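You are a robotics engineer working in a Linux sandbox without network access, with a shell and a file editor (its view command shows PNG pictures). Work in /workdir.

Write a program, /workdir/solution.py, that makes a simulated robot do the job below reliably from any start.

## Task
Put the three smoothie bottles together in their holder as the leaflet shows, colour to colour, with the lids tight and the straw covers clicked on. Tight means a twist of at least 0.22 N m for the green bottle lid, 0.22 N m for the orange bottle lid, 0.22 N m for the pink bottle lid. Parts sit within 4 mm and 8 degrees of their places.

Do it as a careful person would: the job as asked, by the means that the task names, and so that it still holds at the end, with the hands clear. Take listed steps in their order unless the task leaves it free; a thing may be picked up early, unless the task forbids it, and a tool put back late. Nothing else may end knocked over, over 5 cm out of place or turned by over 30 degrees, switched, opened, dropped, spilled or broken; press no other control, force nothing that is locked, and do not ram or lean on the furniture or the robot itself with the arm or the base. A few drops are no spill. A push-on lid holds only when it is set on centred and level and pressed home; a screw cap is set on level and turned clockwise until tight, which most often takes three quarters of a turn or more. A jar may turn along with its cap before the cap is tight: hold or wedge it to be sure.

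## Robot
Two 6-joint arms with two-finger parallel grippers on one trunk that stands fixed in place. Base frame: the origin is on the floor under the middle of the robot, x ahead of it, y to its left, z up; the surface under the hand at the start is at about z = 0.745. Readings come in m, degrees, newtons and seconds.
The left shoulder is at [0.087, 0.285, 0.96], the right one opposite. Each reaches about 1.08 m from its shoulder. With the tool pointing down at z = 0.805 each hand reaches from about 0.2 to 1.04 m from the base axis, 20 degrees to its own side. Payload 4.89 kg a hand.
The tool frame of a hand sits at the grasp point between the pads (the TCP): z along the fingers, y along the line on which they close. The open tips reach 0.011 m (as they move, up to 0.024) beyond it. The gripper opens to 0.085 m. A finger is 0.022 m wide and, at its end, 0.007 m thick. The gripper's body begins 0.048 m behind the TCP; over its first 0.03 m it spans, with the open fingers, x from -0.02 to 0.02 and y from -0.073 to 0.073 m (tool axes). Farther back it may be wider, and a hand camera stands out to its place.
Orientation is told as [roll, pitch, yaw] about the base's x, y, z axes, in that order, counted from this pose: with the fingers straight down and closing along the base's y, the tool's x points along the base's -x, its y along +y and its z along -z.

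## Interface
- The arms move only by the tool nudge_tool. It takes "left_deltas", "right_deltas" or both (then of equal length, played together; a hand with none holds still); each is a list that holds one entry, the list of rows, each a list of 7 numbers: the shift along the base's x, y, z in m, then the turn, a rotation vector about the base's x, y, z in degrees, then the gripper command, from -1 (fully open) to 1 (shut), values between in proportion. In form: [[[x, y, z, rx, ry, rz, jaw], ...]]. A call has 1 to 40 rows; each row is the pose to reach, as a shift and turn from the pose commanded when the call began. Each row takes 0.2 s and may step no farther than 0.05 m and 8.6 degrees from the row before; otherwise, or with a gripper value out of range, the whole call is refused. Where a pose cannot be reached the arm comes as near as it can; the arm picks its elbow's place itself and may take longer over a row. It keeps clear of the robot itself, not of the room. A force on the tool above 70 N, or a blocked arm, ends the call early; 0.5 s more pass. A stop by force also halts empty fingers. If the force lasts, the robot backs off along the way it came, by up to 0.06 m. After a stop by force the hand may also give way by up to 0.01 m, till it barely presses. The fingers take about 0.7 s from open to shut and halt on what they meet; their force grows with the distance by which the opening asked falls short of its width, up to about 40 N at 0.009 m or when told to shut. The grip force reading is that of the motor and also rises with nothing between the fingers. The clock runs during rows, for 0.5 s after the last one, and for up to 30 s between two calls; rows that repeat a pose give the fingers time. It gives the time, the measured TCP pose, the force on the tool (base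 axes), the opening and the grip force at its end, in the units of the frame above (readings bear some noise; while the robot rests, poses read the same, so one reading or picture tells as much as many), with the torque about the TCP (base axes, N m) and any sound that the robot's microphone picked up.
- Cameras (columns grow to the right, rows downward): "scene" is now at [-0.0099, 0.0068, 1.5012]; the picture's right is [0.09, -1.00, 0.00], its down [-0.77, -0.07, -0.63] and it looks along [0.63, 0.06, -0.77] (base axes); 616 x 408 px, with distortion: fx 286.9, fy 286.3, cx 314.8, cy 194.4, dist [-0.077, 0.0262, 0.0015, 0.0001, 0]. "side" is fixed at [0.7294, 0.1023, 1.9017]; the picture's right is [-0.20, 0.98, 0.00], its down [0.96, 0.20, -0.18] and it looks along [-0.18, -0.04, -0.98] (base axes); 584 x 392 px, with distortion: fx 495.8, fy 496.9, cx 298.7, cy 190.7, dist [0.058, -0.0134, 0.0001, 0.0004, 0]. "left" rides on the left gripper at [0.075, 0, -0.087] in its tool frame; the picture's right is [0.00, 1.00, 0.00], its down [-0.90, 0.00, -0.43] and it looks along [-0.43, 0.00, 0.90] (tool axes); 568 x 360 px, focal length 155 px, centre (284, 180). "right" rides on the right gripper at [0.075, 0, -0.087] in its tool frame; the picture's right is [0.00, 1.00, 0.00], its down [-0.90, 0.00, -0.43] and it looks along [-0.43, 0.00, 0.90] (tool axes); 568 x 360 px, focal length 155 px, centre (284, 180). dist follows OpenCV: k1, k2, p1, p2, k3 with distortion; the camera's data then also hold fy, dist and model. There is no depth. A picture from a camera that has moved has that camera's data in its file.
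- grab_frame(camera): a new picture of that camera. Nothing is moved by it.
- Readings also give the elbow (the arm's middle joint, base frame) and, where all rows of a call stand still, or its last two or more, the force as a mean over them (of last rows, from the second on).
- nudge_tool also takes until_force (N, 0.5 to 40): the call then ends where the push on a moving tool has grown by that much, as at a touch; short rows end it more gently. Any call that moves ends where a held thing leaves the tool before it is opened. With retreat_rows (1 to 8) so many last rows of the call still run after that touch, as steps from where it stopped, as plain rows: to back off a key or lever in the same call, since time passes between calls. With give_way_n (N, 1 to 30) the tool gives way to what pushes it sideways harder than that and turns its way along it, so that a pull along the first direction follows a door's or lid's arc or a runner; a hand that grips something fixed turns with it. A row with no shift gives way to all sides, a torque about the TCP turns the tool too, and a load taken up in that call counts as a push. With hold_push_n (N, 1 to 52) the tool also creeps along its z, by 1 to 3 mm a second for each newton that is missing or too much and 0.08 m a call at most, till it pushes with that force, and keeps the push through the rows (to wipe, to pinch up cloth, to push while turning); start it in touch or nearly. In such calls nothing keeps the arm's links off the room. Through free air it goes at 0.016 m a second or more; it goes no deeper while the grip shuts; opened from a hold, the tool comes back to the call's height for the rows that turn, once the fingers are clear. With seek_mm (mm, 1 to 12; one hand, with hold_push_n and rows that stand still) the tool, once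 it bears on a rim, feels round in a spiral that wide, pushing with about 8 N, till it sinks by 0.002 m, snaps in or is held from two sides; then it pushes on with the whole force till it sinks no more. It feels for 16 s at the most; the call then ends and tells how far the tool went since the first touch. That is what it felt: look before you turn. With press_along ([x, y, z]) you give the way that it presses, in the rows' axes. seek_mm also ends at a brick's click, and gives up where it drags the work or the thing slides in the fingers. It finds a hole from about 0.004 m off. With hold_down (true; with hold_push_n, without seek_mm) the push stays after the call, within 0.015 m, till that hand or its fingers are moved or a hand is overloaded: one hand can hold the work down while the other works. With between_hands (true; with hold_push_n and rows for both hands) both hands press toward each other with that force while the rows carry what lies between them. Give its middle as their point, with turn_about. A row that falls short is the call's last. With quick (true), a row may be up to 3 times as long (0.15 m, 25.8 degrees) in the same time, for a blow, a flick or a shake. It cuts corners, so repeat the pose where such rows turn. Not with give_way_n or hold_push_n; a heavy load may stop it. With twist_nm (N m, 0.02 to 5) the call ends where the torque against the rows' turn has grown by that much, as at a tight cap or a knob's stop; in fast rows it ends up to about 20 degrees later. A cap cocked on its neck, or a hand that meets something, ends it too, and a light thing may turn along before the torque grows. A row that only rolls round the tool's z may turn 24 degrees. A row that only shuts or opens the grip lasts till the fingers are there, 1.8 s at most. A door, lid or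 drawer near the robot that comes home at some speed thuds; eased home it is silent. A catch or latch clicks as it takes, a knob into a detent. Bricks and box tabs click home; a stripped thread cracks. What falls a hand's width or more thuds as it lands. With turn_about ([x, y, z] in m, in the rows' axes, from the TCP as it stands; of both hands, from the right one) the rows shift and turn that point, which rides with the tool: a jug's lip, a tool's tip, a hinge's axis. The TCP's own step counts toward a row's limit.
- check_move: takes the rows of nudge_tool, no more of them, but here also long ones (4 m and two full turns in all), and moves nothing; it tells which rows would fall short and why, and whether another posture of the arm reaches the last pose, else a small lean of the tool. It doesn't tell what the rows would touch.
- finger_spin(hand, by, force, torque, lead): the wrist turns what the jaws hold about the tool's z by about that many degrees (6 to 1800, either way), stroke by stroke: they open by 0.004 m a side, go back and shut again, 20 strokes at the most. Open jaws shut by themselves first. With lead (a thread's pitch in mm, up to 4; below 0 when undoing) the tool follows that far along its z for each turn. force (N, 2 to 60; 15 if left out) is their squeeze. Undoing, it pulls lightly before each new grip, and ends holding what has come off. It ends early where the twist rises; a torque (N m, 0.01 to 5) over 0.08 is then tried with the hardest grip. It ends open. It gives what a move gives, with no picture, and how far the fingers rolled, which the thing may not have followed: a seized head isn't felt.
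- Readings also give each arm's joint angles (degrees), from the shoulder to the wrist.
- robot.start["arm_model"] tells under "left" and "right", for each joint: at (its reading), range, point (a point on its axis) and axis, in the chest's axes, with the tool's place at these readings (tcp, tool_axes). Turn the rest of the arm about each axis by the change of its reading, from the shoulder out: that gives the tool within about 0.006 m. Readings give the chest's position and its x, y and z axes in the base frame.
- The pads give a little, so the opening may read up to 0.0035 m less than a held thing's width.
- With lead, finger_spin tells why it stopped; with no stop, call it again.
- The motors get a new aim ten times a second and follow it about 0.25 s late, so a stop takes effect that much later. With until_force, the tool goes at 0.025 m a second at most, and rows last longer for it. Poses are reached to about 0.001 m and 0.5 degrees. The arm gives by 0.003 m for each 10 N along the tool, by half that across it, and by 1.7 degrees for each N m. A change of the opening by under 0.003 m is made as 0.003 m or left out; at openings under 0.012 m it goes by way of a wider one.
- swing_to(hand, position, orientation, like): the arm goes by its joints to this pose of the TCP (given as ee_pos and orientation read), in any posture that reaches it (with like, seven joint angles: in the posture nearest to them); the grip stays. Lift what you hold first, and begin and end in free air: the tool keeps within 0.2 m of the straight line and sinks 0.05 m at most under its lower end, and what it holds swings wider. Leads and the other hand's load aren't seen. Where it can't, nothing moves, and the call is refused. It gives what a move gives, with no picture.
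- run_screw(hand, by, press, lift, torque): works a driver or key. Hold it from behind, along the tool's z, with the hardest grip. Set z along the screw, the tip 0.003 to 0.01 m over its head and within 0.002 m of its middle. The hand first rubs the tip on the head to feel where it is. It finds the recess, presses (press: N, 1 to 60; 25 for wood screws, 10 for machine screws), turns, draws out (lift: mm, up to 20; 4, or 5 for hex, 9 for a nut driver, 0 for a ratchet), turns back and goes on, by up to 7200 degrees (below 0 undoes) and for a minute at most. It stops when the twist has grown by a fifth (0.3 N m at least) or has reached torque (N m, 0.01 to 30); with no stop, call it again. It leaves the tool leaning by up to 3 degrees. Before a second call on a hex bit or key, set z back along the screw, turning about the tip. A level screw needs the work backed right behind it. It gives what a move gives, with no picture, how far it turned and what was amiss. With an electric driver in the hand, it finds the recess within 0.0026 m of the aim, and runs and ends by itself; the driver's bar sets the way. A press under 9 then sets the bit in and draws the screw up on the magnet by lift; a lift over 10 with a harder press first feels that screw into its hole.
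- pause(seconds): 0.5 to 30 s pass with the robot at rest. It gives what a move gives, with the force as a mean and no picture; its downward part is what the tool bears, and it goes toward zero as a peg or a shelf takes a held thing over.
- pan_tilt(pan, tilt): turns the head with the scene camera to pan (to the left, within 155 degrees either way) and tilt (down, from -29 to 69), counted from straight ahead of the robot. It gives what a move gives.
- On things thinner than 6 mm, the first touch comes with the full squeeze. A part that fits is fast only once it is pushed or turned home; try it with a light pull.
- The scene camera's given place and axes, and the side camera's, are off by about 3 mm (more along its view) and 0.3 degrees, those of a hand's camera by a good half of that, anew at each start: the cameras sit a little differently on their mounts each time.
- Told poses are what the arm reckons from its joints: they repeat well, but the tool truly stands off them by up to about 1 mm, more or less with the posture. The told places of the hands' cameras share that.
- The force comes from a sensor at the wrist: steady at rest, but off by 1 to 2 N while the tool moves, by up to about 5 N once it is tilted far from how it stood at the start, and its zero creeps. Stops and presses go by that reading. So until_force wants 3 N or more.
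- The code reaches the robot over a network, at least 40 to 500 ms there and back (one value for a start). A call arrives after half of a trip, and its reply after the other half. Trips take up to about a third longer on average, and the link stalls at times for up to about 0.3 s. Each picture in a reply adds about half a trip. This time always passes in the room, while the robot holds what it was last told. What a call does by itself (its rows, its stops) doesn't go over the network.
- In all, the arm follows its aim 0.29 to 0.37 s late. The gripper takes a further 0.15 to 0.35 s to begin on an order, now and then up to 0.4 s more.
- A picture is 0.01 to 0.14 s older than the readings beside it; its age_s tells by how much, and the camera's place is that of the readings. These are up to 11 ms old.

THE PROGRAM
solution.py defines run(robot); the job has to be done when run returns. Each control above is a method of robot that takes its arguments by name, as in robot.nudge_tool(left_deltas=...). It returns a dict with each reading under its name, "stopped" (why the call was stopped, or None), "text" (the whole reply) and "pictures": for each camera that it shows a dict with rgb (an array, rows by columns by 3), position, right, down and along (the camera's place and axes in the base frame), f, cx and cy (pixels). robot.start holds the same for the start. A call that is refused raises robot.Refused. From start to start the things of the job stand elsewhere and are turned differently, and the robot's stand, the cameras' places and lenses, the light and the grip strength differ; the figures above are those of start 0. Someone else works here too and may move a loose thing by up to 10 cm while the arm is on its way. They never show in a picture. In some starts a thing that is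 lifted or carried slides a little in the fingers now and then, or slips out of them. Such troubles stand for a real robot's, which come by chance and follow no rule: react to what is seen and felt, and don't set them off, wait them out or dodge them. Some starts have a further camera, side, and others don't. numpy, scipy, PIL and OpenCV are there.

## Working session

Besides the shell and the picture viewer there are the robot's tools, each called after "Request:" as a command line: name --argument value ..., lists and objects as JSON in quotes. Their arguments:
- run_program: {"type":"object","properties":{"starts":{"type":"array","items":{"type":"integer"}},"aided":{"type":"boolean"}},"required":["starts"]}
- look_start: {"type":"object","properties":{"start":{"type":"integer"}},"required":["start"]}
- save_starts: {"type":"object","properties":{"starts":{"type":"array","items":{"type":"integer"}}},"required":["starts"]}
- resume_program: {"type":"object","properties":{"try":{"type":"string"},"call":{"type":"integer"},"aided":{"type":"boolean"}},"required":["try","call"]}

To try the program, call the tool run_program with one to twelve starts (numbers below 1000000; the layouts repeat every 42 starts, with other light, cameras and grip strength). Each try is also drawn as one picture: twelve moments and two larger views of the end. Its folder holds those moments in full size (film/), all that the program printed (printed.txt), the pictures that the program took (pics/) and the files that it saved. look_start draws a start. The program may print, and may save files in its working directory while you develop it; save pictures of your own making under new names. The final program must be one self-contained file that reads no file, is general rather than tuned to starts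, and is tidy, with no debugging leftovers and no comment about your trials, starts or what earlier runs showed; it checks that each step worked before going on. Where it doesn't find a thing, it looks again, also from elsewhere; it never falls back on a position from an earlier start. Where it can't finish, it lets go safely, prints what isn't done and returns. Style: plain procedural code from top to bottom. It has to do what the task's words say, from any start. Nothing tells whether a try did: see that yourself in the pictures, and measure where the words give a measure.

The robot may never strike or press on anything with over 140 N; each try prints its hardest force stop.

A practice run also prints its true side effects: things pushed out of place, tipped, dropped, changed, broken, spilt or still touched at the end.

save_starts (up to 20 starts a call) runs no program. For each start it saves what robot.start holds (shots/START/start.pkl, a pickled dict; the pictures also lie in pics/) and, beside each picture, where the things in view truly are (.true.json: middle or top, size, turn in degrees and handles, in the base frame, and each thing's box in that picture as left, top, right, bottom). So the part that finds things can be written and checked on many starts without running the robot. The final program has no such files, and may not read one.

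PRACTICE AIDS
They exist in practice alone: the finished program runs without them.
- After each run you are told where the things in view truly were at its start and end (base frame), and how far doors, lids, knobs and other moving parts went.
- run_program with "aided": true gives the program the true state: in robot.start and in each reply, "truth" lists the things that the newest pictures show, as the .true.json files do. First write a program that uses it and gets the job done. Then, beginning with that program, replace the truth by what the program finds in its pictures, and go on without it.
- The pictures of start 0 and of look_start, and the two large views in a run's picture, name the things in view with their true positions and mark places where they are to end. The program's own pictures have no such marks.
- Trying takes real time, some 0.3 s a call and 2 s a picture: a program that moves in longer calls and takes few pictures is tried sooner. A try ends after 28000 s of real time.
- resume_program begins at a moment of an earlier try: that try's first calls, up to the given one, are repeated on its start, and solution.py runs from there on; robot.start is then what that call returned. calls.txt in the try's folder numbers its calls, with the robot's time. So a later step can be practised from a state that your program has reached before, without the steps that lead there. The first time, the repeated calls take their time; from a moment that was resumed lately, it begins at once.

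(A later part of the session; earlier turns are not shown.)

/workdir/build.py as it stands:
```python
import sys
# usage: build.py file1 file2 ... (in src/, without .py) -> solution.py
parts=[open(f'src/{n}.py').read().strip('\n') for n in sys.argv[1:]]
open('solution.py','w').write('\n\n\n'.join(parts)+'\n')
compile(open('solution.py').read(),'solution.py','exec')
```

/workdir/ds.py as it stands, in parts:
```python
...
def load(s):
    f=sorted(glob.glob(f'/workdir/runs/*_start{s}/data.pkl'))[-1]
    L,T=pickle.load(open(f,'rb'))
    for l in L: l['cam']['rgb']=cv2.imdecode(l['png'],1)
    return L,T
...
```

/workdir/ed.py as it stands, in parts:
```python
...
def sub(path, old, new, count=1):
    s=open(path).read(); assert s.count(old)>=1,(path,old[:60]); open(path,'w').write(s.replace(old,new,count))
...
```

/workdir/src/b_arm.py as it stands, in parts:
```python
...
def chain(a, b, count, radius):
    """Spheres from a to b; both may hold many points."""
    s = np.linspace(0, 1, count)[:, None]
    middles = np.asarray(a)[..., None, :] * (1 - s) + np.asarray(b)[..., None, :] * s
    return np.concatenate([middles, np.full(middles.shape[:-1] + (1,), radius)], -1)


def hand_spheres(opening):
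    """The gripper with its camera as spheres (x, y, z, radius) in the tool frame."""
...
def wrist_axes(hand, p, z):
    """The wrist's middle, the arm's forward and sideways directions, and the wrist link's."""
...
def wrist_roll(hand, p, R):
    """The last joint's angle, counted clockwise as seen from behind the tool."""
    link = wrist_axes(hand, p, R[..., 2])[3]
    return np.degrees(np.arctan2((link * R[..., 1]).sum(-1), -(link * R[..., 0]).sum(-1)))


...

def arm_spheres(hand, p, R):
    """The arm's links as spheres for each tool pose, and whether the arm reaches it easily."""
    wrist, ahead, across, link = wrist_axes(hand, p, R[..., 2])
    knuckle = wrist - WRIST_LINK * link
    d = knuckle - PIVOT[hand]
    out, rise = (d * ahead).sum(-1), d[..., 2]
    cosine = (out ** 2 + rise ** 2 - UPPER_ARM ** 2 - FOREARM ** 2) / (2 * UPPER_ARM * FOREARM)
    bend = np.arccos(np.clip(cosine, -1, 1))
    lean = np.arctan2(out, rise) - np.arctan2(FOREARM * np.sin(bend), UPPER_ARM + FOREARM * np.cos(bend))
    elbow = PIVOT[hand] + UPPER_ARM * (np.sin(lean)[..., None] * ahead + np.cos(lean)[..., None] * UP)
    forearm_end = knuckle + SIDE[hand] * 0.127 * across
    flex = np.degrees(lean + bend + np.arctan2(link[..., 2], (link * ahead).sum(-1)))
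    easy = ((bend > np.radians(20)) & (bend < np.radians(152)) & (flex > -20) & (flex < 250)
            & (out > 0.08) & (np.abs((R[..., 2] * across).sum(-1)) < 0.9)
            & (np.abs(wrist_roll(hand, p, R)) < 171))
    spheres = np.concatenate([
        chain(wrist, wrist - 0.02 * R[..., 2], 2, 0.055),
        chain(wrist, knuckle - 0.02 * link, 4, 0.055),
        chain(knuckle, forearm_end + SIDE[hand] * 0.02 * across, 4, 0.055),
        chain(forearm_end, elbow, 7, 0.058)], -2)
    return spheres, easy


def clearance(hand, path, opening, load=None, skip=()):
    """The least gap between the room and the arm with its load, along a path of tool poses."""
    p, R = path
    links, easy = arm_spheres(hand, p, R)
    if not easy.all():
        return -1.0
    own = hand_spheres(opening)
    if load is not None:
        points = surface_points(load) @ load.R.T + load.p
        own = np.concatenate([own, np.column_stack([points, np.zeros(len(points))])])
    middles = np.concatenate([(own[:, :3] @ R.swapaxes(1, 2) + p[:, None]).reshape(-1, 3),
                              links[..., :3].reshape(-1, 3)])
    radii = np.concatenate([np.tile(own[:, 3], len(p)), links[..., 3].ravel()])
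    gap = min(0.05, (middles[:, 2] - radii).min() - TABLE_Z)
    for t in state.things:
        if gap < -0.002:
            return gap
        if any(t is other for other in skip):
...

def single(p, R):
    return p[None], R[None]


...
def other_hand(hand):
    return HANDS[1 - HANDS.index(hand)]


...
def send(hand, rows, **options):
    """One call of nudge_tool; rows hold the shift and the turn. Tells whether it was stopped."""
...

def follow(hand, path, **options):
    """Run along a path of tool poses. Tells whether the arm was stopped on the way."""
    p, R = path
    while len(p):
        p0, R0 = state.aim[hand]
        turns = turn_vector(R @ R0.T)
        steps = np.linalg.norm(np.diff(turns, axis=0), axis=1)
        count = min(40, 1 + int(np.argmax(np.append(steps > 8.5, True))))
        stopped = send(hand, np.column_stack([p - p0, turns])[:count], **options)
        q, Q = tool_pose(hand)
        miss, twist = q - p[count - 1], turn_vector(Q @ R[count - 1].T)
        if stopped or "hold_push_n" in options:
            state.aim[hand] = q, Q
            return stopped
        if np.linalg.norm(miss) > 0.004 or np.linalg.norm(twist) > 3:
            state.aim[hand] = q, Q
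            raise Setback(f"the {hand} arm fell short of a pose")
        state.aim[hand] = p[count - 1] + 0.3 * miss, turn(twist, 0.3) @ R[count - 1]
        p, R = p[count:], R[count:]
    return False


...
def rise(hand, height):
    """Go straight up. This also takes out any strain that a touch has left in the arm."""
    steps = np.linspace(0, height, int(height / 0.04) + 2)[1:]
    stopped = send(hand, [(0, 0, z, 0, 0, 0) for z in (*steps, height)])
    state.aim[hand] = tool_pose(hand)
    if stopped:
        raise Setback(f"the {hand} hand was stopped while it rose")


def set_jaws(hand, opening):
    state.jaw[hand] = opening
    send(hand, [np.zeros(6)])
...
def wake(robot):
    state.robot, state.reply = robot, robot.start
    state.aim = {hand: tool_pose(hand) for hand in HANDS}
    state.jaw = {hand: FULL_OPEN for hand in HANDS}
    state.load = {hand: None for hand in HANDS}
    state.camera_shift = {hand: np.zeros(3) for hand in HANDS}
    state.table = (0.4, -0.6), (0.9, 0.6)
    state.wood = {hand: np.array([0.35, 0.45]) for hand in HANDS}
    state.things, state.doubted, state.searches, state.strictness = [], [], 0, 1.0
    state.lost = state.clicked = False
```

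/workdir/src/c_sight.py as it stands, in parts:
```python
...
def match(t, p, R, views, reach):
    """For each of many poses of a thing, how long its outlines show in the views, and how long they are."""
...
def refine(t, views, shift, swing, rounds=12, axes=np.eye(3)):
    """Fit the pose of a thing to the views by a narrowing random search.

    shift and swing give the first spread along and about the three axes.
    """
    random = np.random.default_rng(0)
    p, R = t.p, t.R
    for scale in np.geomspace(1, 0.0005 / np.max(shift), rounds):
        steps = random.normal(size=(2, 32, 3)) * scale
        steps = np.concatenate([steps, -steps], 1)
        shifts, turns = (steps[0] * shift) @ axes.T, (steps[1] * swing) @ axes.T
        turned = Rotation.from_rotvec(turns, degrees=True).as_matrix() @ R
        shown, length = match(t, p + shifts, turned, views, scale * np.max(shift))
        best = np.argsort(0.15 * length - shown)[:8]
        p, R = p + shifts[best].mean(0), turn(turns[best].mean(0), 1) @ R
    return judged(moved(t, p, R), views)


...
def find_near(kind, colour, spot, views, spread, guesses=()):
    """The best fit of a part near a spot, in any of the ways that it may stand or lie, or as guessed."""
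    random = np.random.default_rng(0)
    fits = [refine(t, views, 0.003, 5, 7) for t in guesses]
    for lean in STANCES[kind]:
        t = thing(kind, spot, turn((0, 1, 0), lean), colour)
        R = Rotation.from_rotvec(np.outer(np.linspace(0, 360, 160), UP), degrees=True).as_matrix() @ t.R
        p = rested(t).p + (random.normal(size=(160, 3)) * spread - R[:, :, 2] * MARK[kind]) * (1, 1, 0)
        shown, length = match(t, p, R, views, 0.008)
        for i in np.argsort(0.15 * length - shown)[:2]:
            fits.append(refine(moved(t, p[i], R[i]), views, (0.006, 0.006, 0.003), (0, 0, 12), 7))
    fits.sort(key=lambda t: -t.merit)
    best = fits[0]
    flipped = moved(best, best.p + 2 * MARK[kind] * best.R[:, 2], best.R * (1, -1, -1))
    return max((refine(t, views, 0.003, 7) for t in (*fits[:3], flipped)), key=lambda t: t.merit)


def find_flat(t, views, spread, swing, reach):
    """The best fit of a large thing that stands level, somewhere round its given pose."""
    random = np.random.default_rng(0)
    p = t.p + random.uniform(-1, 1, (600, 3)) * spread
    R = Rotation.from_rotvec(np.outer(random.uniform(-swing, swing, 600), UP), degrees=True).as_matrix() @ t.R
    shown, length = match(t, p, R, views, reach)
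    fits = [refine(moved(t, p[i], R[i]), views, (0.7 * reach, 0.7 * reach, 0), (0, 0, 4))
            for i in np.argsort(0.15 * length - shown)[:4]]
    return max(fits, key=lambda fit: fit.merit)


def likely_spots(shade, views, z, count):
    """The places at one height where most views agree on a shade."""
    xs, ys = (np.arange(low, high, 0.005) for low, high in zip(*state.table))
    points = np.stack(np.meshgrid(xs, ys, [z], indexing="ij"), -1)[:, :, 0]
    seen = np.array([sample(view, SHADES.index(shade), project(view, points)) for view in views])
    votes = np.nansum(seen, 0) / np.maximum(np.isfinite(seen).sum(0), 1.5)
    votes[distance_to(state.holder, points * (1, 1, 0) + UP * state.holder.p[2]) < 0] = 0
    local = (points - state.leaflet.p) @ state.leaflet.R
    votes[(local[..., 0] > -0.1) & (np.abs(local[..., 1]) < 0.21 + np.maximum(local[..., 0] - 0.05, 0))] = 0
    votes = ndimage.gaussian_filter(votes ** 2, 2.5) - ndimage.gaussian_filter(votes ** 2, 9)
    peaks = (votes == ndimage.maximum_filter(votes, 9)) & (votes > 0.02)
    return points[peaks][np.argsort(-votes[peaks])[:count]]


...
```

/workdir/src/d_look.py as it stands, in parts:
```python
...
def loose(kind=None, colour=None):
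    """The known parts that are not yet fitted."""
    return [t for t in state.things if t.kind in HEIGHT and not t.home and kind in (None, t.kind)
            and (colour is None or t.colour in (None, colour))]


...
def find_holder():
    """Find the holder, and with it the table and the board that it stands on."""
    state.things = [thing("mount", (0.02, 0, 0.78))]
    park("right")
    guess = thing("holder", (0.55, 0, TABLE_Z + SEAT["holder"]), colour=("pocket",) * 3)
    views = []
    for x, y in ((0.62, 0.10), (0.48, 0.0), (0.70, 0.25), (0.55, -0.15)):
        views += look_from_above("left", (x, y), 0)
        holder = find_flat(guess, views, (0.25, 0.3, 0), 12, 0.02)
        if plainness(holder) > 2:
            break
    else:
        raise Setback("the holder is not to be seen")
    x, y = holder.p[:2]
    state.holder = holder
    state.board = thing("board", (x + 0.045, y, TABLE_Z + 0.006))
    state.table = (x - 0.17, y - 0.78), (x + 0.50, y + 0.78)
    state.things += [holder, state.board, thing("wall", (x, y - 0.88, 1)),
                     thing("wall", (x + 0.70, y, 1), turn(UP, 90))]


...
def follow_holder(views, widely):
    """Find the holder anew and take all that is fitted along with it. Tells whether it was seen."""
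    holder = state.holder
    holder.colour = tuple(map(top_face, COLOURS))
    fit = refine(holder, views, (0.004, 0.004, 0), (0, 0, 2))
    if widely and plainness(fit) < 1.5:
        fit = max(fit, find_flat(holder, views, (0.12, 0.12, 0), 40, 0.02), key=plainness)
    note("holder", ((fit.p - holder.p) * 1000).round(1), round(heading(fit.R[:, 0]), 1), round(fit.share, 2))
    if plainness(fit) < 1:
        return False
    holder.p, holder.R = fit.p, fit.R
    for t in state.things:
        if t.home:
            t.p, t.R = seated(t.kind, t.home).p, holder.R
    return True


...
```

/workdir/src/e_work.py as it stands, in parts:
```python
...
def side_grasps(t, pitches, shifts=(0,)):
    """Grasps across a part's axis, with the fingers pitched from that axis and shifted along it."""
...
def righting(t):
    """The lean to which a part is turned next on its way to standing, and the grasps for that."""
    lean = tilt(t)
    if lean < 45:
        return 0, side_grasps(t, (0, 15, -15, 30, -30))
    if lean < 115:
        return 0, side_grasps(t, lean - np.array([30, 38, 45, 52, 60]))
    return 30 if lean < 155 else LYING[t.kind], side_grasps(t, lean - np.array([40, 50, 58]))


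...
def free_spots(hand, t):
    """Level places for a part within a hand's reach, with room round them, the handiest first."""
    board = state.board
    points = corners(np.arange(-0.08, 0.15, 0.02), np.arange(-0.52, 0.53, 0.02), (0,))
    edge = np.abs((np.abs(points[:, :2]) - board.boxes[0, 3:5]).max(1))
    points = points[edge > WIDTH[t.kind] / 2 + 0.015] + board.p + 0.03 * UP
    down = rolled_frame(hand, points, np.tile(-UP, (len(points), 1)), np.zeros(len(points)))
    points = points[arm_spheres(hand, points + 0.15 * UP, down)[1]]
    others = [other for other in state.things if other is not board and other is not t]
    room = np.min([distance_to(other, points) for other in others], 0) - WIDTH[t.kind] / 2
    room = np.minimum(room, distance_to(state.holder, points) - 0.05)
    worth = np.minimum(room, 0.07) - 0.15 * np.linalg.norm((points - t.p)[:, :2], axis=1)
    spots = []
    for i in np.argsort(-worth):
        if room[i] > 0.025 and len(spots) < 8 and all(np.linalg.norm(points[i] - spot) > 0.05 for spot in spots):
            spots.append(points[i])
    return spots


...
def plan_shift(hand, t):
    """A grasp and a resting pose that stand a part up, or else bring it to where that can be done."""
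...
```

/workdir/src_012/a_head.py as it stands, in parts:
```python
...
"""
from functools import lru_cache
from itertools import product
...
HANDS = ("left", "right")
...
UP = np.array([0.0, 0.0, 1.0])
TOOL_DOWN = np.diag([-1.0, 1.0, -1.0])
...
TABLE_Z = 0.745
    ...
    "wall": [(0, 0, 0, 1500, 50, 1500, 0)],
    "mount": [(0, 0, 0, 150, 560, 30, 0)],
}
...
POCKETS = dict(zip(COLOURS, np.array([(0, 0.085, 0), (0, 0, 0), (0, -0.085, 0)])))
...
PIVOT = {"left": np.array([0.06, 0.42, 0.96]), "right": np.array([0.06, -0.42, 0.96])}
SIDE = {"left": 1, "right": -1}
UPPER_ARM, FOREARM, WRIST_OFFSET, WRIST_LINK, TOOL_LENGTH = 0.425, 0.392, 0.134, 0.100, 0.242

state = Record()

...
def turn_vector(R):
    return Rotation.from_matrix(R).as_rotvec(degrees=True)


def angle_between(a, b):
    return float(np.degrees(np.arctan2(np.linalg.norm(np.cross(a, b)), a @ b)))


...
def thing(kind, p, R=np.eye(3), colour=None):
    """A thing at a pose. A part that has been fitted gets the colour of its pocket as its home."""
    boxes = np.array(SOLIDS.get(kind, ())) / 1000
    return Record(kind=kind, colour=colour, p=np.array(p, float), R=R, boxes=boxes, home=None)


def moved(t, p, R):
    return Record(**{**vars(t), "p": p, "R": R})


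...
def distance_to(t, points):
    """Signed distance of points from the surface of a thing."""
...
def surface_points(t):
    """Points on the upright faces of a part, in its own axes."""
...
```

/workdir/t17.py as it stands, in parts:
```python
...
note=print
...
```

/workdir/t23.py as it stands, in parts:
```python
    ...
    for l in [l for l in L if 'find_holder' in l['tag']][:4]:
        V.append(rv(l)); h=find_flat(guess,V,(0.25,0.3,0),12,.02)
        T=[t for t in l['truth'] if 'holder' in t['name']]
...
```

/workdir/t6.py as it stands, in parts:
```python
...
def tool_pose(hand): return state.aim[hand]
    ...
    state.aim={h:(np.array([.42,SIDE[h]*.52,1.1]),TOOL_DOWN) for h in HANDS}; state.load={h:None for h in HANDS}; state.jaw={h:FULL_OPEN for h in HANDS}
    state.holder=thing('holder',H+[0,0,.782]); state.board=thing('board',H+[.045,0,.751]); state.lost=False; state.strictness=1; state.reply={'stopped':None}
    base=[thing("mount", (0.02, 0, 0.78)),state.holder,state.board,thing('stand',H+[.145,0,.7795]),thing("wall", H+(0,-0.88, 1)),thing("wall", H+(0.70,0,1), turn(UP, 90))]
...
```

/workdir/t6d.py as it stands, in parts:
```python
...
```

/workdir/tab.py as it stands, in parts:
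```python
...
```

View /workdir/v/a.png

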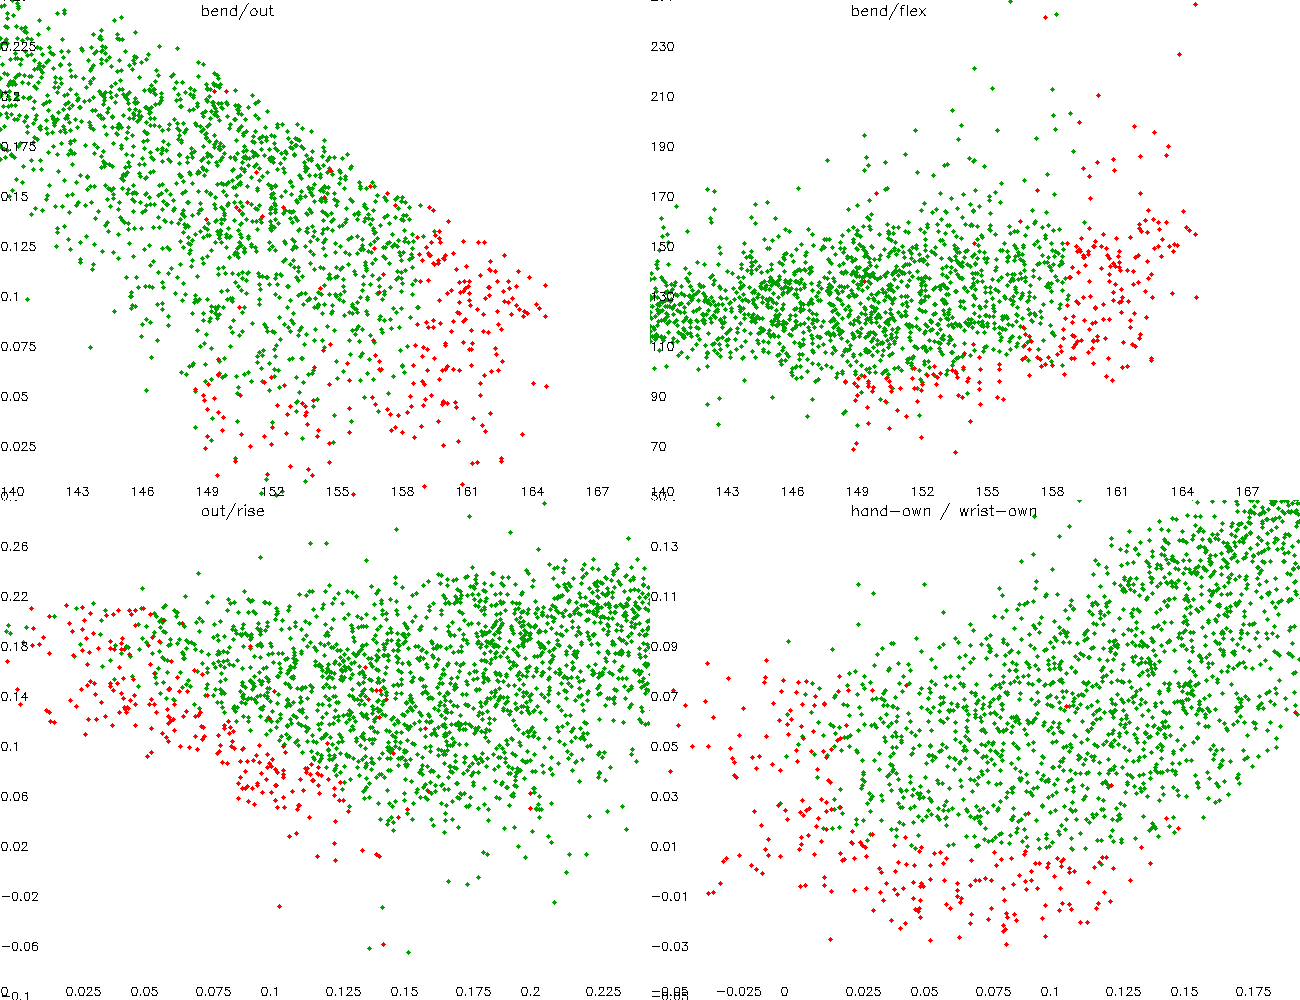

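```bash
cd /workdir; cp -r src src_015; cat ed.py; python - <<'E'
import pickle,numpy as np
np.set_printoptions(precision=3,suppress=True,linewidth=200)
W,X=pickle.load(open('v/wx.pkl','rb'))
print('bend out flex hand-own wrist-own other-upper other-fore mount easy rise x y z')
print(X[(W=='body')&(X[:,0]<157.5)&(X[:,3]>.03)])
o=X[W=='ok']; print((o[:,5]<.04).mean())
E
```

```text
B,C,D,W,A='src/b_arm.py','src/c_sight.py','src/d_look.py','src/e_work.py','src/a_head.py'
def sub(path, old, new, count=1):
    s=open(path).read(); assert s.count(old)>=1,(path,old[:60]); open(path,'w').write(s.replace(old,new,count))
def between(path,a,b,new):
    s=open(path).read(); i=s.index(a); j=s.index(b,i+1); open(path,'w').write(s[:i]+new+s[j:])
bend out flex hand-own wrist-own other-upper other-fore mount easy rise x y z
[[150.104   0.044  95.476   0.035   0.074   0.247   0.35    0.111   0.      0.209   0.241   0.496   0.927]
 [149.617   0.058  98.742   0.049   0.076   0.356   0.443   0.131   0.      0.209   0.267  -0.431   0.927]
 [106.746   0.484 184.969   0.323   0.261   0.017   0.288  -0.023   1.     -0.066   0.298   0.202   0.782]
 [149.915   0.204 137.228   0.11    0.067   0.304   0.521  -0.027   1.      0.065   0.198  -0.23    0.774]
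 [154.981   0.151 152.742   0.127   0.036   0.303   0.436   0.09    0.      0.097   0.222   0.196   0.94 ]
 [150.449   0.204 172.434   0.198   0.065   0.304   0.493   0.099   1.      0.053   0.335   0.21    0.845]
 [157.092   0.157 161.317   0.149   0.023   0.316   0.545  -0.014   0.      0.053   0.209  -0.171   0.771]]
0.00847953216374269
```

```bash
cd /workdir; python - <<'E'
exec(open('/workdir/ed.py').read())
between(B,'def arm_spheres(','def single(','''def arm_spheres(hand, p, R):
    """For each tool pose: wrist and forearm as spheres, the rest of the arm, and whether it gets there easily."""
    wrist, ahead, across, link = wrist_axes(hand, p, R[..., 2])
    knuckle = wrist - WRIST_LINK * link
    d = knuckle - PIVOT[hand]
    out, rise = (d * ahead).sum(-1), d[..., 2]
    cosine = (out ** 2 + rise ** 2 - UPPER_ARM ** 2 - FOREARM ** 2) / (2 * UPPER_ARM * FOREARM)
    bend = np.arccos(np.clip(cosine, -1, 1))
    lean = np.arctan2(out, rise) - np.arctan2(FOREARM * np.sin(bend), UPPER_ARM + FOREARM * np.cos(bend))
    elbow = PIVOT[hand] + UPPER_ARM * (np.sin(lean)[..., None] * ahead + np.cos(lean)[..., None] * UP)
    pivot, outward = PIVOT[hand] + 0 * elbow, SIDE[hand] * across
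    flex = np.degrees(lean + bend + np.arctan2(link[..., 2], (link * ahead).sum(-1)))
    easy = ((bend > np.radians(20)) & (bend < np.radians(157)) & (flex > -20) & (flex < 250)
            & (out > 0.07) & (np.abs((R[..., 2] * across).sum(-1)) < 0.9)
            & (np.abs(wrist_roll(hand, p, R)) < 171))
    lower = [chain(wrist, wrist - 0.02 * R[..., 2], 2, 0.055),
             chain(wrist, knuckle - 0.02 * link, 4, 0.055),
             chain(knuckle, knuckle + 0.147 * outward, 4, 0.055),
             chain(knuckle + 0.127 * outward, elbow, 7, 0.058)]
    upper = [chain(pivot - 0.16 * UP, pivot + 0.02 * UP, 5, 0.065),
             chain(pivot, pivot - 0.16 * outward, 4, 0.062),
             chain(pivot - 0.138 * outward, elbow - 0.138 * outward, 11, 0.058)]
    return np.concatenate(lower, -2), np.concatenate(upper, -2), easy


def sphere_gap(a, b):
    between = np.linalg.norm(a[..., None, :3] - b[..., None, :, :3], axis=-1)
    return (between - a[..., None, 3] - b[..., None, :, 3]).min()


def robot_gap(hand, gripper, lower, upper):
    """How much farther than it has to a moving arm stays from its own shoulder and from the other arm."""
    other = other_hand(hand)
    q, Q = state.aim[other]
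    idle = np.concatenate([*arm_spheres(other, q, Q)[:2], chain(q, q - 0.2 * Q[:, 2], 4, 0.1)])
    gap = 0.05
    for spheres, others in ((gripper, upper), (np.concatenate([gripper, lower], 1), idle)):
        if sphere_gap(spheres[:, ::8], others) < 0.25:
            gap = min(gap, sphere_gap(spheres, others) - 0.025)
    return gap


def clearance(hand, path, opening, load=None, skip=()):
    """The least gap between the room and the arm with its load, along a path of tool poses."""
    p, R = path
    lower, upper, easy = arm_spheres(hand, p, R)
    if not easy.all():
        return -1.0
    own = hand_spheres(opening)
    if load is not None:
        points = surface_points(load) @ load.R.T + load.p
        own = np.concatenate([own, np.column_stack([points, np.zeros(len(points))])])
    placed = np.dstack([own[:, :3] @ R.swapaxes(1, 2) + p[:, None], np.tile(own[:, 3], (len(p), 1))])
    spheres = np.concatenate([placed, lower], 1).reshape(-1, 4)
    middles, radii = spheres[:, :3], spheres[:, 3]
    gap = min(0.05, (middles[:, 2] - radii).min() - TABLE_Z)
    for t in state.things:
        if gap < -0.002:
            return gap
        if any(t is other for other in skip):
            continue
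        extent = np.abs(t.R) @ (np.abs(t.boxes[:, :3]) + t.boxes[:, 3:6]).max(0) + gap
        near = middles[:, 2] - radii < t.p[2] + extent[2]
        for axis in (0, 1):
            near &= np.abs(middles[:, axis] - t.p[axis]) - radii < extent[axis]
        if near.any():
            gap = min(gap, (distance_to(t, middles[near]) - radii[near]).min())
    return min(gap, robot_gap(hand, placed[:, own[:, 3] > 0.012], lower, upper))


''')
sub(W,'down)[1]]','down)[2]]')
E
cat > t27.py <<'E'
import os; os.environ['OMP_NUM_THREADS']='1'
import pickle,re,collections,time
for n in ('a_head','b_arm'): exec(compile(open(f'/workdir/src/{n}.py').read(),n,'exec'))
S=pickle.load(open('v/reach_samples.pkl','rb')); np.set_printoptions(precision=3,suppress=True)
state.things=[thing("mount", (0.02, 0, 0.78))]
for hand,p,R,why,aim,text in S:
    if 'joint' in why or why=='ok': continue
    state.aim=aim; g=clearance(hand,single(p,R),.085)
    if g>-0.005: print(hand,why,round(g,3),p,p-.242*R[:,2],text[-140:-60])
E
python t27.py
```

```text
left the arm would meet the other arm -0.003 [ 0.277 -0.384  0.912] [ 0.277 -0.384  1.154] t: row 14, 15 (row 14: the arm would meet the other arm; short by 0.034 m and 2.
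left the arm would meet the other arm 0.005 [ 0.233 -0.201  0.96 ] [ 0.233 -0.201  1.202] ort: row 17 (row 17: the arm would meet the other arm; short by 0.021 m and 194.
left the arm would meet the robot's body -0.003 [0.252 0.459 0.911] [0.269 0.476 1.152] .0 degrees; no clear posture reaches the last pose from here; it does with the t
left the arm would meet the robot's body 0.05 [0.222 0.196 0.94 ] [0.027 0.138 1.071] 0 degrees; no clear posture reaches the last pose from here; it does with the to
left the arm would meet the other arm -0.0 [ 0.243 -0.304  1.025] [ 0.243 -0.304  1.267]  row 17, 18 (row 17: the arm would meet the other arm; short by 0.029 m and 131.
left the arm would meet the robot's body 0.05 [0.335 0.21  0.845] [0.211 0.126 1.036]  degrees; no clear posture reaches the last pose from here; it does with the too
```

```bash
cd /workdir; python - <<'E'
exec(open('/workdir/ed.py').read())
sub(A,'"mount": [(0, 0, 0, 150, 560, 30, 0)],','"robot": [(20, 0, 780, 150, 560, 30, 0), (0, 0, 1150, 130, 130, 370, 130)],')
sub(D,'thing("mount", (0.02, 0, 0.78))','thing("robot", (0, 0, 0))')
sub(A,'from functools import lru_cache','import re\nfrom functools import lru_cache')
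sub(B,'sphere_gap(spheres, others) - 0.025)','sphere_gap(spheres, others) - state.caution)')
sub(B,'    state.lost = state.clicked = False','    state.lost = state.clicked = False\n    state.caution = 0.025')
sub(B,'def follow(hand, path, **options):','''def back_out(hand, p, R):
    """If the arm would not take one of these poses, go some way back from there and be more careful."""
    short = re.search(r"out of reach.*?row (\\d+)", state.reply["text"])
    if short:
        q, Q = tool_pose(hand)
        send(hand, np.column_stack([p - q, turn_vector(R @ Q.T)])[:int(short[1])][::-1][:8])
        state.caution = min(state.caution + 0.01, 0.05)
    state.aim[hand] = tool_pose(hand)


def follow(hand, path, **options):''')
sub(B,'''        if stopped or "hold_push_n" in options:
            state.aim[hand] = q, Q
            return stopped
        if np.linalg.norm(miss) > 0.004 or np.linalg.norm(twist) > 3:
            state.aim[hand] = q, Q
''','''        if stopped:
            state.aim[hand] = q, Q
            return True
        if np.linalg.norm(miss) > 0.004 or np.linalg.norm(twist) > 3:
            back_out(hand, np.concatenate([[p0], p]), np.concatenate([[R0], R]))
''')
sub(W,'side_grasps(t, (0, 15, -15, 30, -30))','side_grasps(t, range(-60, 61, 15))')
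sub(C,'''def likely_spots(''','''def find_holder_near(guess, views, spread, swing):
    """The best fit of the holder. A fit that is off by one pocket is nearly as good, so these are compared."""
    fit = find_flat(guess, views, (spread, spread, 0), swing, 0.02)
    shifted = (moved(fit, fit.p + fit.R @ place, fit.R) for place in POCKETS.values())
    return max((refine(t, views, (0.004, 0.004, 0), (0, 0, 2)) for t in shifted), key=lambda t: t.merit)


def likely_spots(''')
between(C,'''    random = np.random.default_rng(0)
    p = t.p + random.uniform(-1, 1, (600, 3))''','    return max(fits, key=lambda fit: fit.merit)','''    p = t.p + RANDOM.uniform(-1, 1, (2000, 3)) * spread
    R = Rotation.from_rotvec(np.outer(RANDOM.uniform(-swing, swing, 2000), UP), degrees=True).as_matrix() @ t.R
    shown, length = match(t, p, R, views, reach)
    fits = [refine(moved(t, p[i], R[i]), views, (0.7 * reach, 0.7 * reach, 0), (0, 0, 4))
            for i in np.argsort(0.15 * length - shown)[:6]]
''')
sub(C,'''    random = np.random.default_rng(0)
    fits = [refine(t, views, 0.003, 5, 7) for t in guesses]''','''    fits = [refine(t, views, 0.003, 5, 7) for t in guesses]''')
sub(C,'(random.normal(size=(160, 3))','(RANDOM.normal(size=(160, 3))')
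sub(A,'state = Record()','RANDOM = np.random.default_rng(0)\n\nstate = Record()')
sub(D,'holder = find_flat(guess, views, (0.25, 0.3, 0), 12, 0.02)','holder = find_holder_near(guess, views, 0.25, 12)')
sub(D,'find_flat(holder, views, (0.12, 0.12, 0), 40, 0.02)','find_holder_near(holder, views, 0.12, 40)')
E
grep -n "hold_push_n" src/*.py; sed -i 's/thing("mount", (0.02, 0, 0.78))/thing("robot",(0,0,0))/' t6.py t6d.py t27.py t17.py; sed -i 's/^state.things=\[thing("robot/state.caution=.025; state.things=[thing("robot/' t27.py; sed -i 's/state.lost=False;/state.lost=False; state.caution=.025;/' t6.py t6d.py; python t27.py; sed -i 's/h=find_flat(guess,V,(0.25,0.3,0),12,.02)/h=find_holder_near(guess,V,.25,12)/' t23.py; time python t23.py
```

```text
src/e_work.py:413:    send(hand, [(0, 0, 0, *(axis * a)) for a in angles], hold_push_n=force, **options)
left the arm would meet the other arm -0.003 [ 0.277 -0.384  0.912] [ 0.277 -0.384  1.154] t: row 14, 15 (row 14: the arm would meet the other arm; short by 0.034 m and 2.
left the arm would meet the other arm 0.005 [ 0.233 -0.201  0.96 ] [ 0.233 -0.201  1.202] ort: row 17 (row 17: the arm would meet the other arm; short by 0.021 m and 194.
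left the arm would meet the robot's body -0.003 [0.252 0.459 0.911] [0.269 0.476 1.152] .0 degrees; no clear posture reaches the last pose from here; it does with the t
left the arm would meet the other arm -0.0 [ 0.243 -0.304  1.025] [ 0.243 -0.304  1.267]  row 17, 18 (row 17: the arm would meet the other arm; short by 0.029 m and 131.
left the arm would meet the robot's body 0.046 [0.335 0.21  0.845] [0.211 0.126 1.036]  degrees; no clear posture reaches the last pose from here; it does with the too
012_start0 [(np.float64(0.54), [4.0, 2.0])] [0.42 0.48]
012_start18 [(np.float64(0.71), [0.413, 0.022, 0.782])] [0.39 0.51]
012_start2 [(np.float64(0.7), [-0.0, -1.0])] [0.26 0.34]
012_start20 [(np.float64(0.64), [0.458, 0.02, 0.782])] [0.29 0.35]
012_start3 [(np.float64(0.71), [0.412, 0.068, 0.782])] [0.37 0.5 ]
012_start31 [(np.float64(0.66), [4.0, -4.0])] [0.32 0.39]
012_start34 [(np.float64(0.65), [0.458, 0.068, 0.782])] [0.28 0.35]
012_start8 [(np.float64(0.56), [0.461, 0.07, 0.782])] [0.38 0.48]
014_start14 [(np.float64(0.68), [0.0, -0.0])] [0.35 0.5 ]
014_start22 [(np.float64(0.79), [0.411, 0.072, 0.782])] [0.24 0.35]
014_start27 [(np.float64(0.68), [0.462, -0.08, 0.782])] [0.35 0.4 ]
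014_start5 [(np.float64(0.71), [0.456, -0.029, 0.782])] [0.36 0.41]
014_start9 [(np.float64(0.61), [0.463, 0.02, 0.782])] [0.39 0.48]
015_start1 [(np.float64(0.69), [-1.0, 2.0]), (np.float64(0.64), [-1.0, 1.0])] [0.32 0.4 ]
015_start10 [(np.float64(0.73), [0.409, 0.02, 0.782])] [0.41 0.52]
015_start11 [(np.float64(0.7), [0.462, -0.029, 0.782])] [0.42 0.51]
015_start12 [(np.float64(0.62), [1.0, -1.0])] [0.37 0.51]
015_start13 [(np.float64(0.67), [0.0, -1.0])] [0.34 0.37]
015_start15 [(np.float64(0.6), [-2.0, 1.0])] [0.38 0.49]
015_start17 [(np.float64(0.71), [0.411, 0.018, 0.782])] [0.36 0.47]
015_start19 [(np.float64(0.54), [2.0, -1.0])] [0.42 0.48]
015_start21 [(np.float64(0.56), [0.509, -0.03, 0.782]), (np.float64(0.55), [-2.0, -0.0]), (np.float64(0.56), [0.509, -0.03, 0.782]), (np.float64(0.55), [-2.0, -0.0])] [0.32 0.44]
015_start4 [(np.float64(0.61), [0.463, 0.071, 0.782])] [0.29 0.36]
015_start6 [(np.float64(0.72), [-0.0, -2.0])] [0.32 0.38]
015_start7 [(np.float64(0.63), [-1.0, 1.0])] [0.38 0.45]
real	0m13.573s
user	0m12.432s
sys	0m0.980s
```

```bash
cd /workdir; (python t6.py 1 $(seq 0 20) > v/p1.txt 2>&1 &  python t6.py 1 $(seq 21 41) > v/p2.txt 2>&1; wait); cat v/p1.txt v/p2.txt
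```

```text
2 15 H [ 0.56 -0.08] [] {'hemmed in lid pink': 1} 18s
10 15 H [0.41 0.02] ['cover pink [ 0.199 -0.255] tilt 90 RRSF'] {} 14s
[('bottle F', 45), ('bottle RSF', 4), ('bottle SF', 14), ('cover ESF', 8), ('cover RRSF', 1), ('cover RSF', 12), ('cover SF', 42), ('lid F', 39), ('lid SF', 24), ('strainer F', 48), ('strainer RSF', 2), ('strainer SF', 13), ('straw F', 63)]
21 15 H [ 0.51 -0.03] ['cover orange [ 0.08  -0.039] tilt 90 ERSF'] {} 13s
35 15 H [0.46 0.07] ['cover green [ 0.155 -0.343] tilt 90 RRSF'] {} 10s
41 15 H [0.56 0.02] ['cover pink [ 0.142 -0.199] tilt 90 RRSF'] {} 15s
[('bottle F', 47), ('bottle SF', 16), ('cover ERSF', 1), ('cover ESF', 8), ('cover RRSF', 2), ('cover RSF', 17), ('cover SF', 35), ('lid F', 41), ('lid SF', 22), ('strainer F', 52), ('strainer RSF', 1), ('strainer SF', 10), ('straw F', 63)]
```

```bash
cd /workdir; cat > t28.py <<'E'
import os; os.environ['OMP_NUM_THREADS']='1'; os.environ['OPENBLAS_NUM_THREADS']='1'
import pickle,sys
for n in ('a_head','b_arm','c_sight','d_look','e_work'): exec(compile(open(f'/workdir/src/{n}.py').read(),n,'exec'))
for d,call,hand,near in (('015_start11',334,'right',(.327,-.301)),('015_start17',188,'left',(.28,.361))):
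    vars(state).update(pickle.loads(pickle.load(open(f'runs/{d}/states.pkl','rb'))[call])); state.caution=.025
    state.things[0]=thing('robot',(0,0,0))
    state.aim={h:(np.array([.42,SIDE[h]*.52,1.1]),TOOL_DOWN) for h in HANDS}
    t=min(loose(),key=lambda t:np.linalg.norm(t.p[:2]-near)); print(t.kind,t.p,t.R[:,2])
    for h in HANDS:
        plan=plan_shift(h,t)
        if plan: g=plan[0]; print(h,g.R[:,2].round(2),angle_between(g.load.R[:,2],-UP),g.worth,plan[1][0].round(3),plan[1][1][:,2].round(2))
E
python t28.py; (for s in 2 3 4; do python t6.py $s $(seq 0 41); done > v/p1.txt 2>&1 &)
```

```text
lid [ 0.32708009 -0.30142211  0.77035159] [-0.24817971 -0.00145778  0.96871291]
left [-0.01 -0.   -1.  ] 15.000000000000002 0.010632588619409904 [ 0.465 -0.286  0.783] [ 0.13 -0.22 -0.97]
right [-0.01 -0.   -1.  ] 15.000000000000002 0.011140869810913886 [ 0.43  -0.329  0.783] [-0.26 -0.   -0.97]
strainer [0.28027124 0.36128868 0.76585653] [-0.43170215  0.01788682  0.90183885]
left [-0.33  0.01 -0.94] 45.0 0.00937137070506373 [0.387 0.318 0.794] [-0.71  0.03 -0.71]
right [-0.23  0.36 -0.9 ] 45.00000000000001 0.006553175425777554 [0.386 0.312 0.794] [-0.6   0.38 -0.71]
```

```bash
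cd /workdir; for s in 7 19; do L=$(grep -n "SETBACK" runs/015_start$s/log.txt | head -1 | cut -d: -f1); sed -n "$((L-12)),$((L+16))p" runs/015_start$s/log.txt | cut -c1-200; echo; done; L=$(grep -n "SETBACK" runs/015_start4/log.txt | head -1 | cut -d: -f1); sed -n "$((L-22)),$((L+12))p" runs/015_start4/log.txt | cut -c1-200
```

```text
 400  743.4 press 12 2 0.8921 [-2.7, 2.0, 11.3] [-0.14, 0.05, 0.36]
 401  745.1 press 12 2 0.8921 [-2.6, -0.2, 11.2] [-0.21, 0.05, 0.52]
 405  750.1 > advance straw green
 414  768.7 studied straw None left 4 [0.7069 0.0743 0.841 ] 0 0.64 dz -1.6
 416  770.2 before grasp straw [0.2 1.1 0. ] 0.77 lean 0 0.024
 419  776.2 gripped straw 0.0076 37.5 [-1.0, -0.2, 0.2]
 423  781.1 holder [ 1.2 -1.6  0. ] -0.9 0.56
 423  781.1 aim straw [0.5635 0.1038 0.8925] 0.68 [ 1.2 -1.7  0. ] 0.1
 429  796.0 lowered straw (0, 0) True 1.9 [-0.3, -0.4, 0.9]
 433  800.4 at seat straw end 1 [ 8.  -2.5  0. ] 0.0 0.4
 441  812.3 holder [0.3 1.7 0. ] -1.0 0.39
 441  812.3 at seat straw end 4 [ 0.8 -4.6  0. ] 0.0 0.16
 441  812.3 SETBACK advance straw green the straw does not sit in its place | None
 441  812.3 > advance straw green
 449  824.6 studied straw None left 4 [0.5646 0.105  0.8498] 0 0.4 dz 0.0
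 449  824.6 > advance straw orange
 457  837.4 studied straw None left 4 [0.7065 0.0194 0.841 ] 0 0.66 dz -1.2
 459  839.0 before grasp straw [ 0.6 -0.7  0. ] 0.44 lean 0 0.024
 462  845.0 gripped straw 0.0076 37.7 [-0.1, -0.2, -0.5]
 466  849.9 holder [ 0.7 -1.1  0. ] -1.7 0.44
 466  849.9 aim straw [0.5616 0.0203 0.8925] 0.65 [-0.7 -0.3  0. ] -0.7
 470  862.5 lowered straw (0, 0) True 1.8 [-0.6, 0.2, 1.0]
 474  866.9 at seat straw end 1 [ 3.8 -2.2  0. ] 0.0 0.48
 474  866.9 > advance straw pink
 483  886.4 studied straw None right 4 [ 0.7053 -0.0337  0.841 ] 0 0.67 dz 0.5
 485  888.0 before grasp straw [ 0.2 -0.3  0. ] 0.62 lean 0 0.024
 488  893.9 gripped straw 0.0076 38.3 [-0.1, 1.1, 0.5]
 492  899.6 holder [-0.7  0.6  0. ] -0.8 0.31
 492  899.6 aim straw [ 0.5609 -0.0649  0.8925] 0.57 [0.3 0.6 0. ] 0.8

 386  717.6 press 12 2 0.8923 [-2.6, -1.6, 13.2] [-0.08, 0.19, 0.33]
 387  719.3 press 12 2 0.8923 [-2.6, -1.6, 10.8] [0.0, 0.1, 0.5]
 391  724.4 > advance straw green
 400  743.5 studied straw None left 4 [0.7073 0.0751 0.841 ] 0 0.45 dz -1.8
 402  745.0 before grasp straw [ 0.2 -0.8  0. ] 0.51 lean 0 0.024
 405  750.6 gripped straw 0.0077 43.8 [0.0, -0.2, 0.7]
 409  756.1 holder [ 0.7 -0.4  0. ] -1.3 0.41
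 409  756.1 aim straw [0.5646 0.1062 0.8925] 0.69 [0.6 0.  0. ] -0.3
 413  768.9 lowered straw (0, 0) True 2.6 [0.2, -0.3, 1.5]
 417  773.5 at seat straw end 1 [ 1.8 -2.2  0. ] 0.0 0.26
 425  785.4 holder [0.3 1.5 0. ] -0.5 0.36
 425  785.4 at seat straw end 4 [ 1.1 -3.3  0. ] 0.0 0.21
 425  785.4 SETBACK advance straw green the straw does not sit in its place | None
 425  785.4 > advance straw green
 433  797.6 studied straw None left 4 [0.5651 0.1065 0.8481] 0 0.35 dz 0.0
 433  797.6 > advance straw orange
 441  810.4 studied straw None left 4 [0.7073 0.0205 0.841 ] 0 0.47 dz -2.3
 443  812.0 before grasp straw [0.4 0.3 0. ] 0.6 lean 0 0.024
 446  817.8 gripped straw 0.0077 43.3 [0.1, 0.0, 0.4]
 450  822.8 holder [-0.1 -1.8  0. ] -0.6 0.4
 450  822.8 aim straw [0.5623 0.0214 0.8925] 0.57 [-1.4 -0.9  0. ] -0.1
 454  835.2 lowered straw (0, 0) True 2.6 [1.1, -0.1, 1.2]
 458  839.6 at seat straw end 1 [4.2 1.3 0. ] 0.0 0.44
 458  839.6 > advance straw pink
 467  859.1 studied straw None right 4 [ 0.7075 -0.034   0.841 ] 0 0.69 dz 0.6
 469  860.7 before grasp straw [-1.1 -0.3  0. ] 0.67 lean 0 0.024
 472  866.5 gripped straw 0.0077 43.5 [0.3, -0.3, -0.2]
 476  872.0 holder [1.4 1.6 0. ] -0.9 0.3
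 476  872.0 aim straw [ 0.5634 -0.0642  0.8925] 0.62 [0.9 0.3 0. ] -0.2

  62  142.1 studied bottle orange left 4 [0.4813 0.3677 0.819 ] 0 0.37 dz -0.4
  64  145.4 before grasp bottle [0.4 0.1 0. ] 0.41 lean 0 0.07
  67  152.2 gripped bottle 0.0552 27.4 [0.1, 0.2, 0.5]
  71  157.4 in hand bottle 0.4 0.8 0.44
  71  157.4 holder [-0.5 -0.5  0. ] 0.4 0.42
  71  157.4 aim bottle [0.4606 0.07   0.807 ] 0.9 [-0.9 -0.7  0. ] 1.7
  73  160.4 in hand bottle 0.5 1.8 0.44
  77  166.4 lowered bottle (0, 0) True 41.7 [1.5, 0.2, 0.4]
  81  172.2 lowered bottle (1.5, 0) True 41.6 [0.4, 1.1, 0.2]
  84  177.5 lowered bottle (-1.5, 0) True 24.1 [0.4, -1.0, -1.3]
  89  184.6 lowered bottle (0, 1.4) True 41.9 [1.6, 0.3, 0.2]
  93  190.4 lowered bottle (0, -1.4) True 40.9 [-0.6, 0.6, 0.7]
  96  194.5 lowered bottle (3, 0) True 44.5 [0.1, -0.2, 0.6]
 101  201.4 lowered bottle (-3, 0) True 42.7 [0.3, -2.2, -0.2]
 104  205.6 lowered bottle (1.5, 1.5) True 44.8 [-0.1, 0.2, 0.7]
 107  210.1 lowered bottle (-1.5, -1.5) True 41.1 [-1.2, -0.2, 0.2]
 110  214.4 lowered bottle (1.5, -1.5) True 43.4 [0.3, 0.0, -0.7]
 113  219.0 lowered bottle (-1.5, 1.5) True 41.1 [1.0, 0.2, -0.4]
 116  223.2 lowered bottle (4.5, 0) True 44.7 [-0.4, 0.3, 0.4]
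 120  228.6 lowered bottle (-4.5, 0) True 44.7 [-0.4, -0.1, 0.6]
 123  233.1 lowered bottle (0, 2.8) True 41.9 [0.3, 0.1, -0.4]
 126  237.2 lowered bottle (0, -2.8) True 44.9 [-0.4, -0.3, 1.0]
 127  238.5 SETBACK advance bottle orange the bottle does not go in | None
 127  238.5 > advance bottle orange
 129  246.8 set down -0.1
 140  266.6 studied bottle orange left 4 [0.6074 0.2508 0.819 ] 0 0.37 dz -0.6
 142  270.3 before grasp bottle [-1. -0.  0.] 0.43 lean 0 0.07
 145  277.3 gripped bottle 0.0544 27.3 [0.4, -0.1, 0.4]
 149  282.4 in hand bottle 0.1 0.5 0.47
 149  282.4 holder [-1.2  0.8  0. ] 0.4 0.41
 149  282.4 aim bottle [0.4593 0.0706 0.807 ] 0.81 [-1.8  0.4  0. ] 1.3
 151  285.4 in hand bottle 0.1 0.9 0.45
 155  294.1 lowered bottle (0, 0) True -0.0 [0.0, -0.1, 1.0]
 159  298.6 at seat neck 1 [-0.2 -1.2  0. ] 0.0 0.51
 159  298.6 > advance bottle pink
```

```bash
cd /workdir; sleep 420; cat v/p1.txt | cut -c1-260; python build.py a_head b_arm c_sight d_look e_work dev_log
```

```text
0 15 H [0.56 0.02] ['cover pink [ 0.24  -0.309] tilt 90 RRSF'] {} 41s
1 15 H [0.56 0.12] ['strainer None [0.05  0.402] tilt 79 ', 'bottle orange [0.305 0.271] tilt 90 ', 'straw None [0.145 0.   ] tilt 0 ', 'lid orange [-0.031 -0.219] tilt 0 ', 'cover orange [0.087 0.134] tilt 90 '] {'SETBACK advance bottle orange there is no roo
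2 15 H [ 0.56 -0.08] [] {'hemmed in lid pink': 1} 29s
7 15 H [0.56 0.02] ['strainer None [-0.008  0.408] tilt 79 ', 'bottle orange [0.292 0.354] tilt 90 ', 'straw None [0.145 0.   ] tilt 0 ', 'lid orange [-0.137 -0.172] tilt 16 ', 'cover orange [ 0.09  -0.066] tilt 90 '] {'SETBACK advance bottle orange there is n
13 15 H [ 0.61 -0.03] ['cover orange [0.095 0.009] tilt 90 RRSF'] {} 12s
16 15 H [0.46 0.02] ['cover orange [ 0.087 -0.15 ] tilt 90 RRSF'] {} 11s
27 15 H [ 0.46 -0.08] ['cover orange [ 0.194 -0.155] tilt 90 RRSF'] {} 11s
```

```bash
cd /workdir; cat t6d.py | head -30; python tab.py 1 | grep -E "leaflet|orange smoothie"; python tab.py 7 | grep -E "leaflet|orange smoothie"; cat v/p1.txt | cut -c1-600 | grep SETBACK
```

```text
import sys
src=open('t6.py').read()
exec(src)
for t in loose():
    print(t.uid,'axis',t.R[:,2].round(2),'near',[(o.kind,round(1000*distance_to(o,surface_points(t)@t.R.T+t.p).min())) for o in state.things if o is not t and distance_to(o,t.p)<.07])
    for hand in HANDS:
        park(other_hand(hand))
        for name,g in (('right',righting(t)[1]),('carry',end_grasps(t))):
            g=list(g); r=list(with_room(hand,t,g)); b=list(best_grasps(hand,t,g))
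            print('  ',hand,name,len(g),len(r),len(b),'best shut %.1f'%(1000*max(clearance(hand,single(x.p,x.R),x.load.width,skip=[t]) for x in g)),len(views_round(hand,t)))
   orange smoothie bottle   [0.866, 0.391, 0.772] [0.054, 0.054, 0.124] 77.0 90 [0.745, 0.799] 
   orange smoothie bottle   [0.853, 0.374, 0.772] [0.054, 0.054, 0.124] 102.0 90 [0.745, 0.799] 
1 15 H [0.56 0.12] ['strainer None [0.05  0.402] tilt 79 ', 'bottle orange [0.305 0.271] tilt 90 ', 'straw None [0.145 0.   ] tilt 0 ', 'lid orange [-0.031 -0.219] tilt 0 ', 'cover orange [0.087 0.134] tilt 90 '] {'SETBACK advance bottle orange there is no room to take the bottle': 10} 10s
7 15 H [0.56 0.02] ['strainer None [-0.008  0.408] tilt 79 ', 'bottle orange [0.292 0.354] tilt 90 ', 'straw None [0.145 0.   ] tilt 0 ', 'lid orange [-0.137 -0.172] tilt 16 ', 'cover orange [ 0.09  -0.066] tilt 90 '] {'SETBACK advance bottle orange there is no room to take the bottle': 10} 9sTraceback (most recent call last):
  File "/workdir/tab.py", line 13, in <module>
    print('  ',t['name'].ljust(24),t['centre'],t['size'],t['yaw'],t['tilt'],t['foot_top_z'],{k:v for k,v in t.items() if k not in('name','centre','size','yaw','tilt','foot_top_z','box')} or '')
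                                               ~^^^^^^^^
KeyError: 'size'
```

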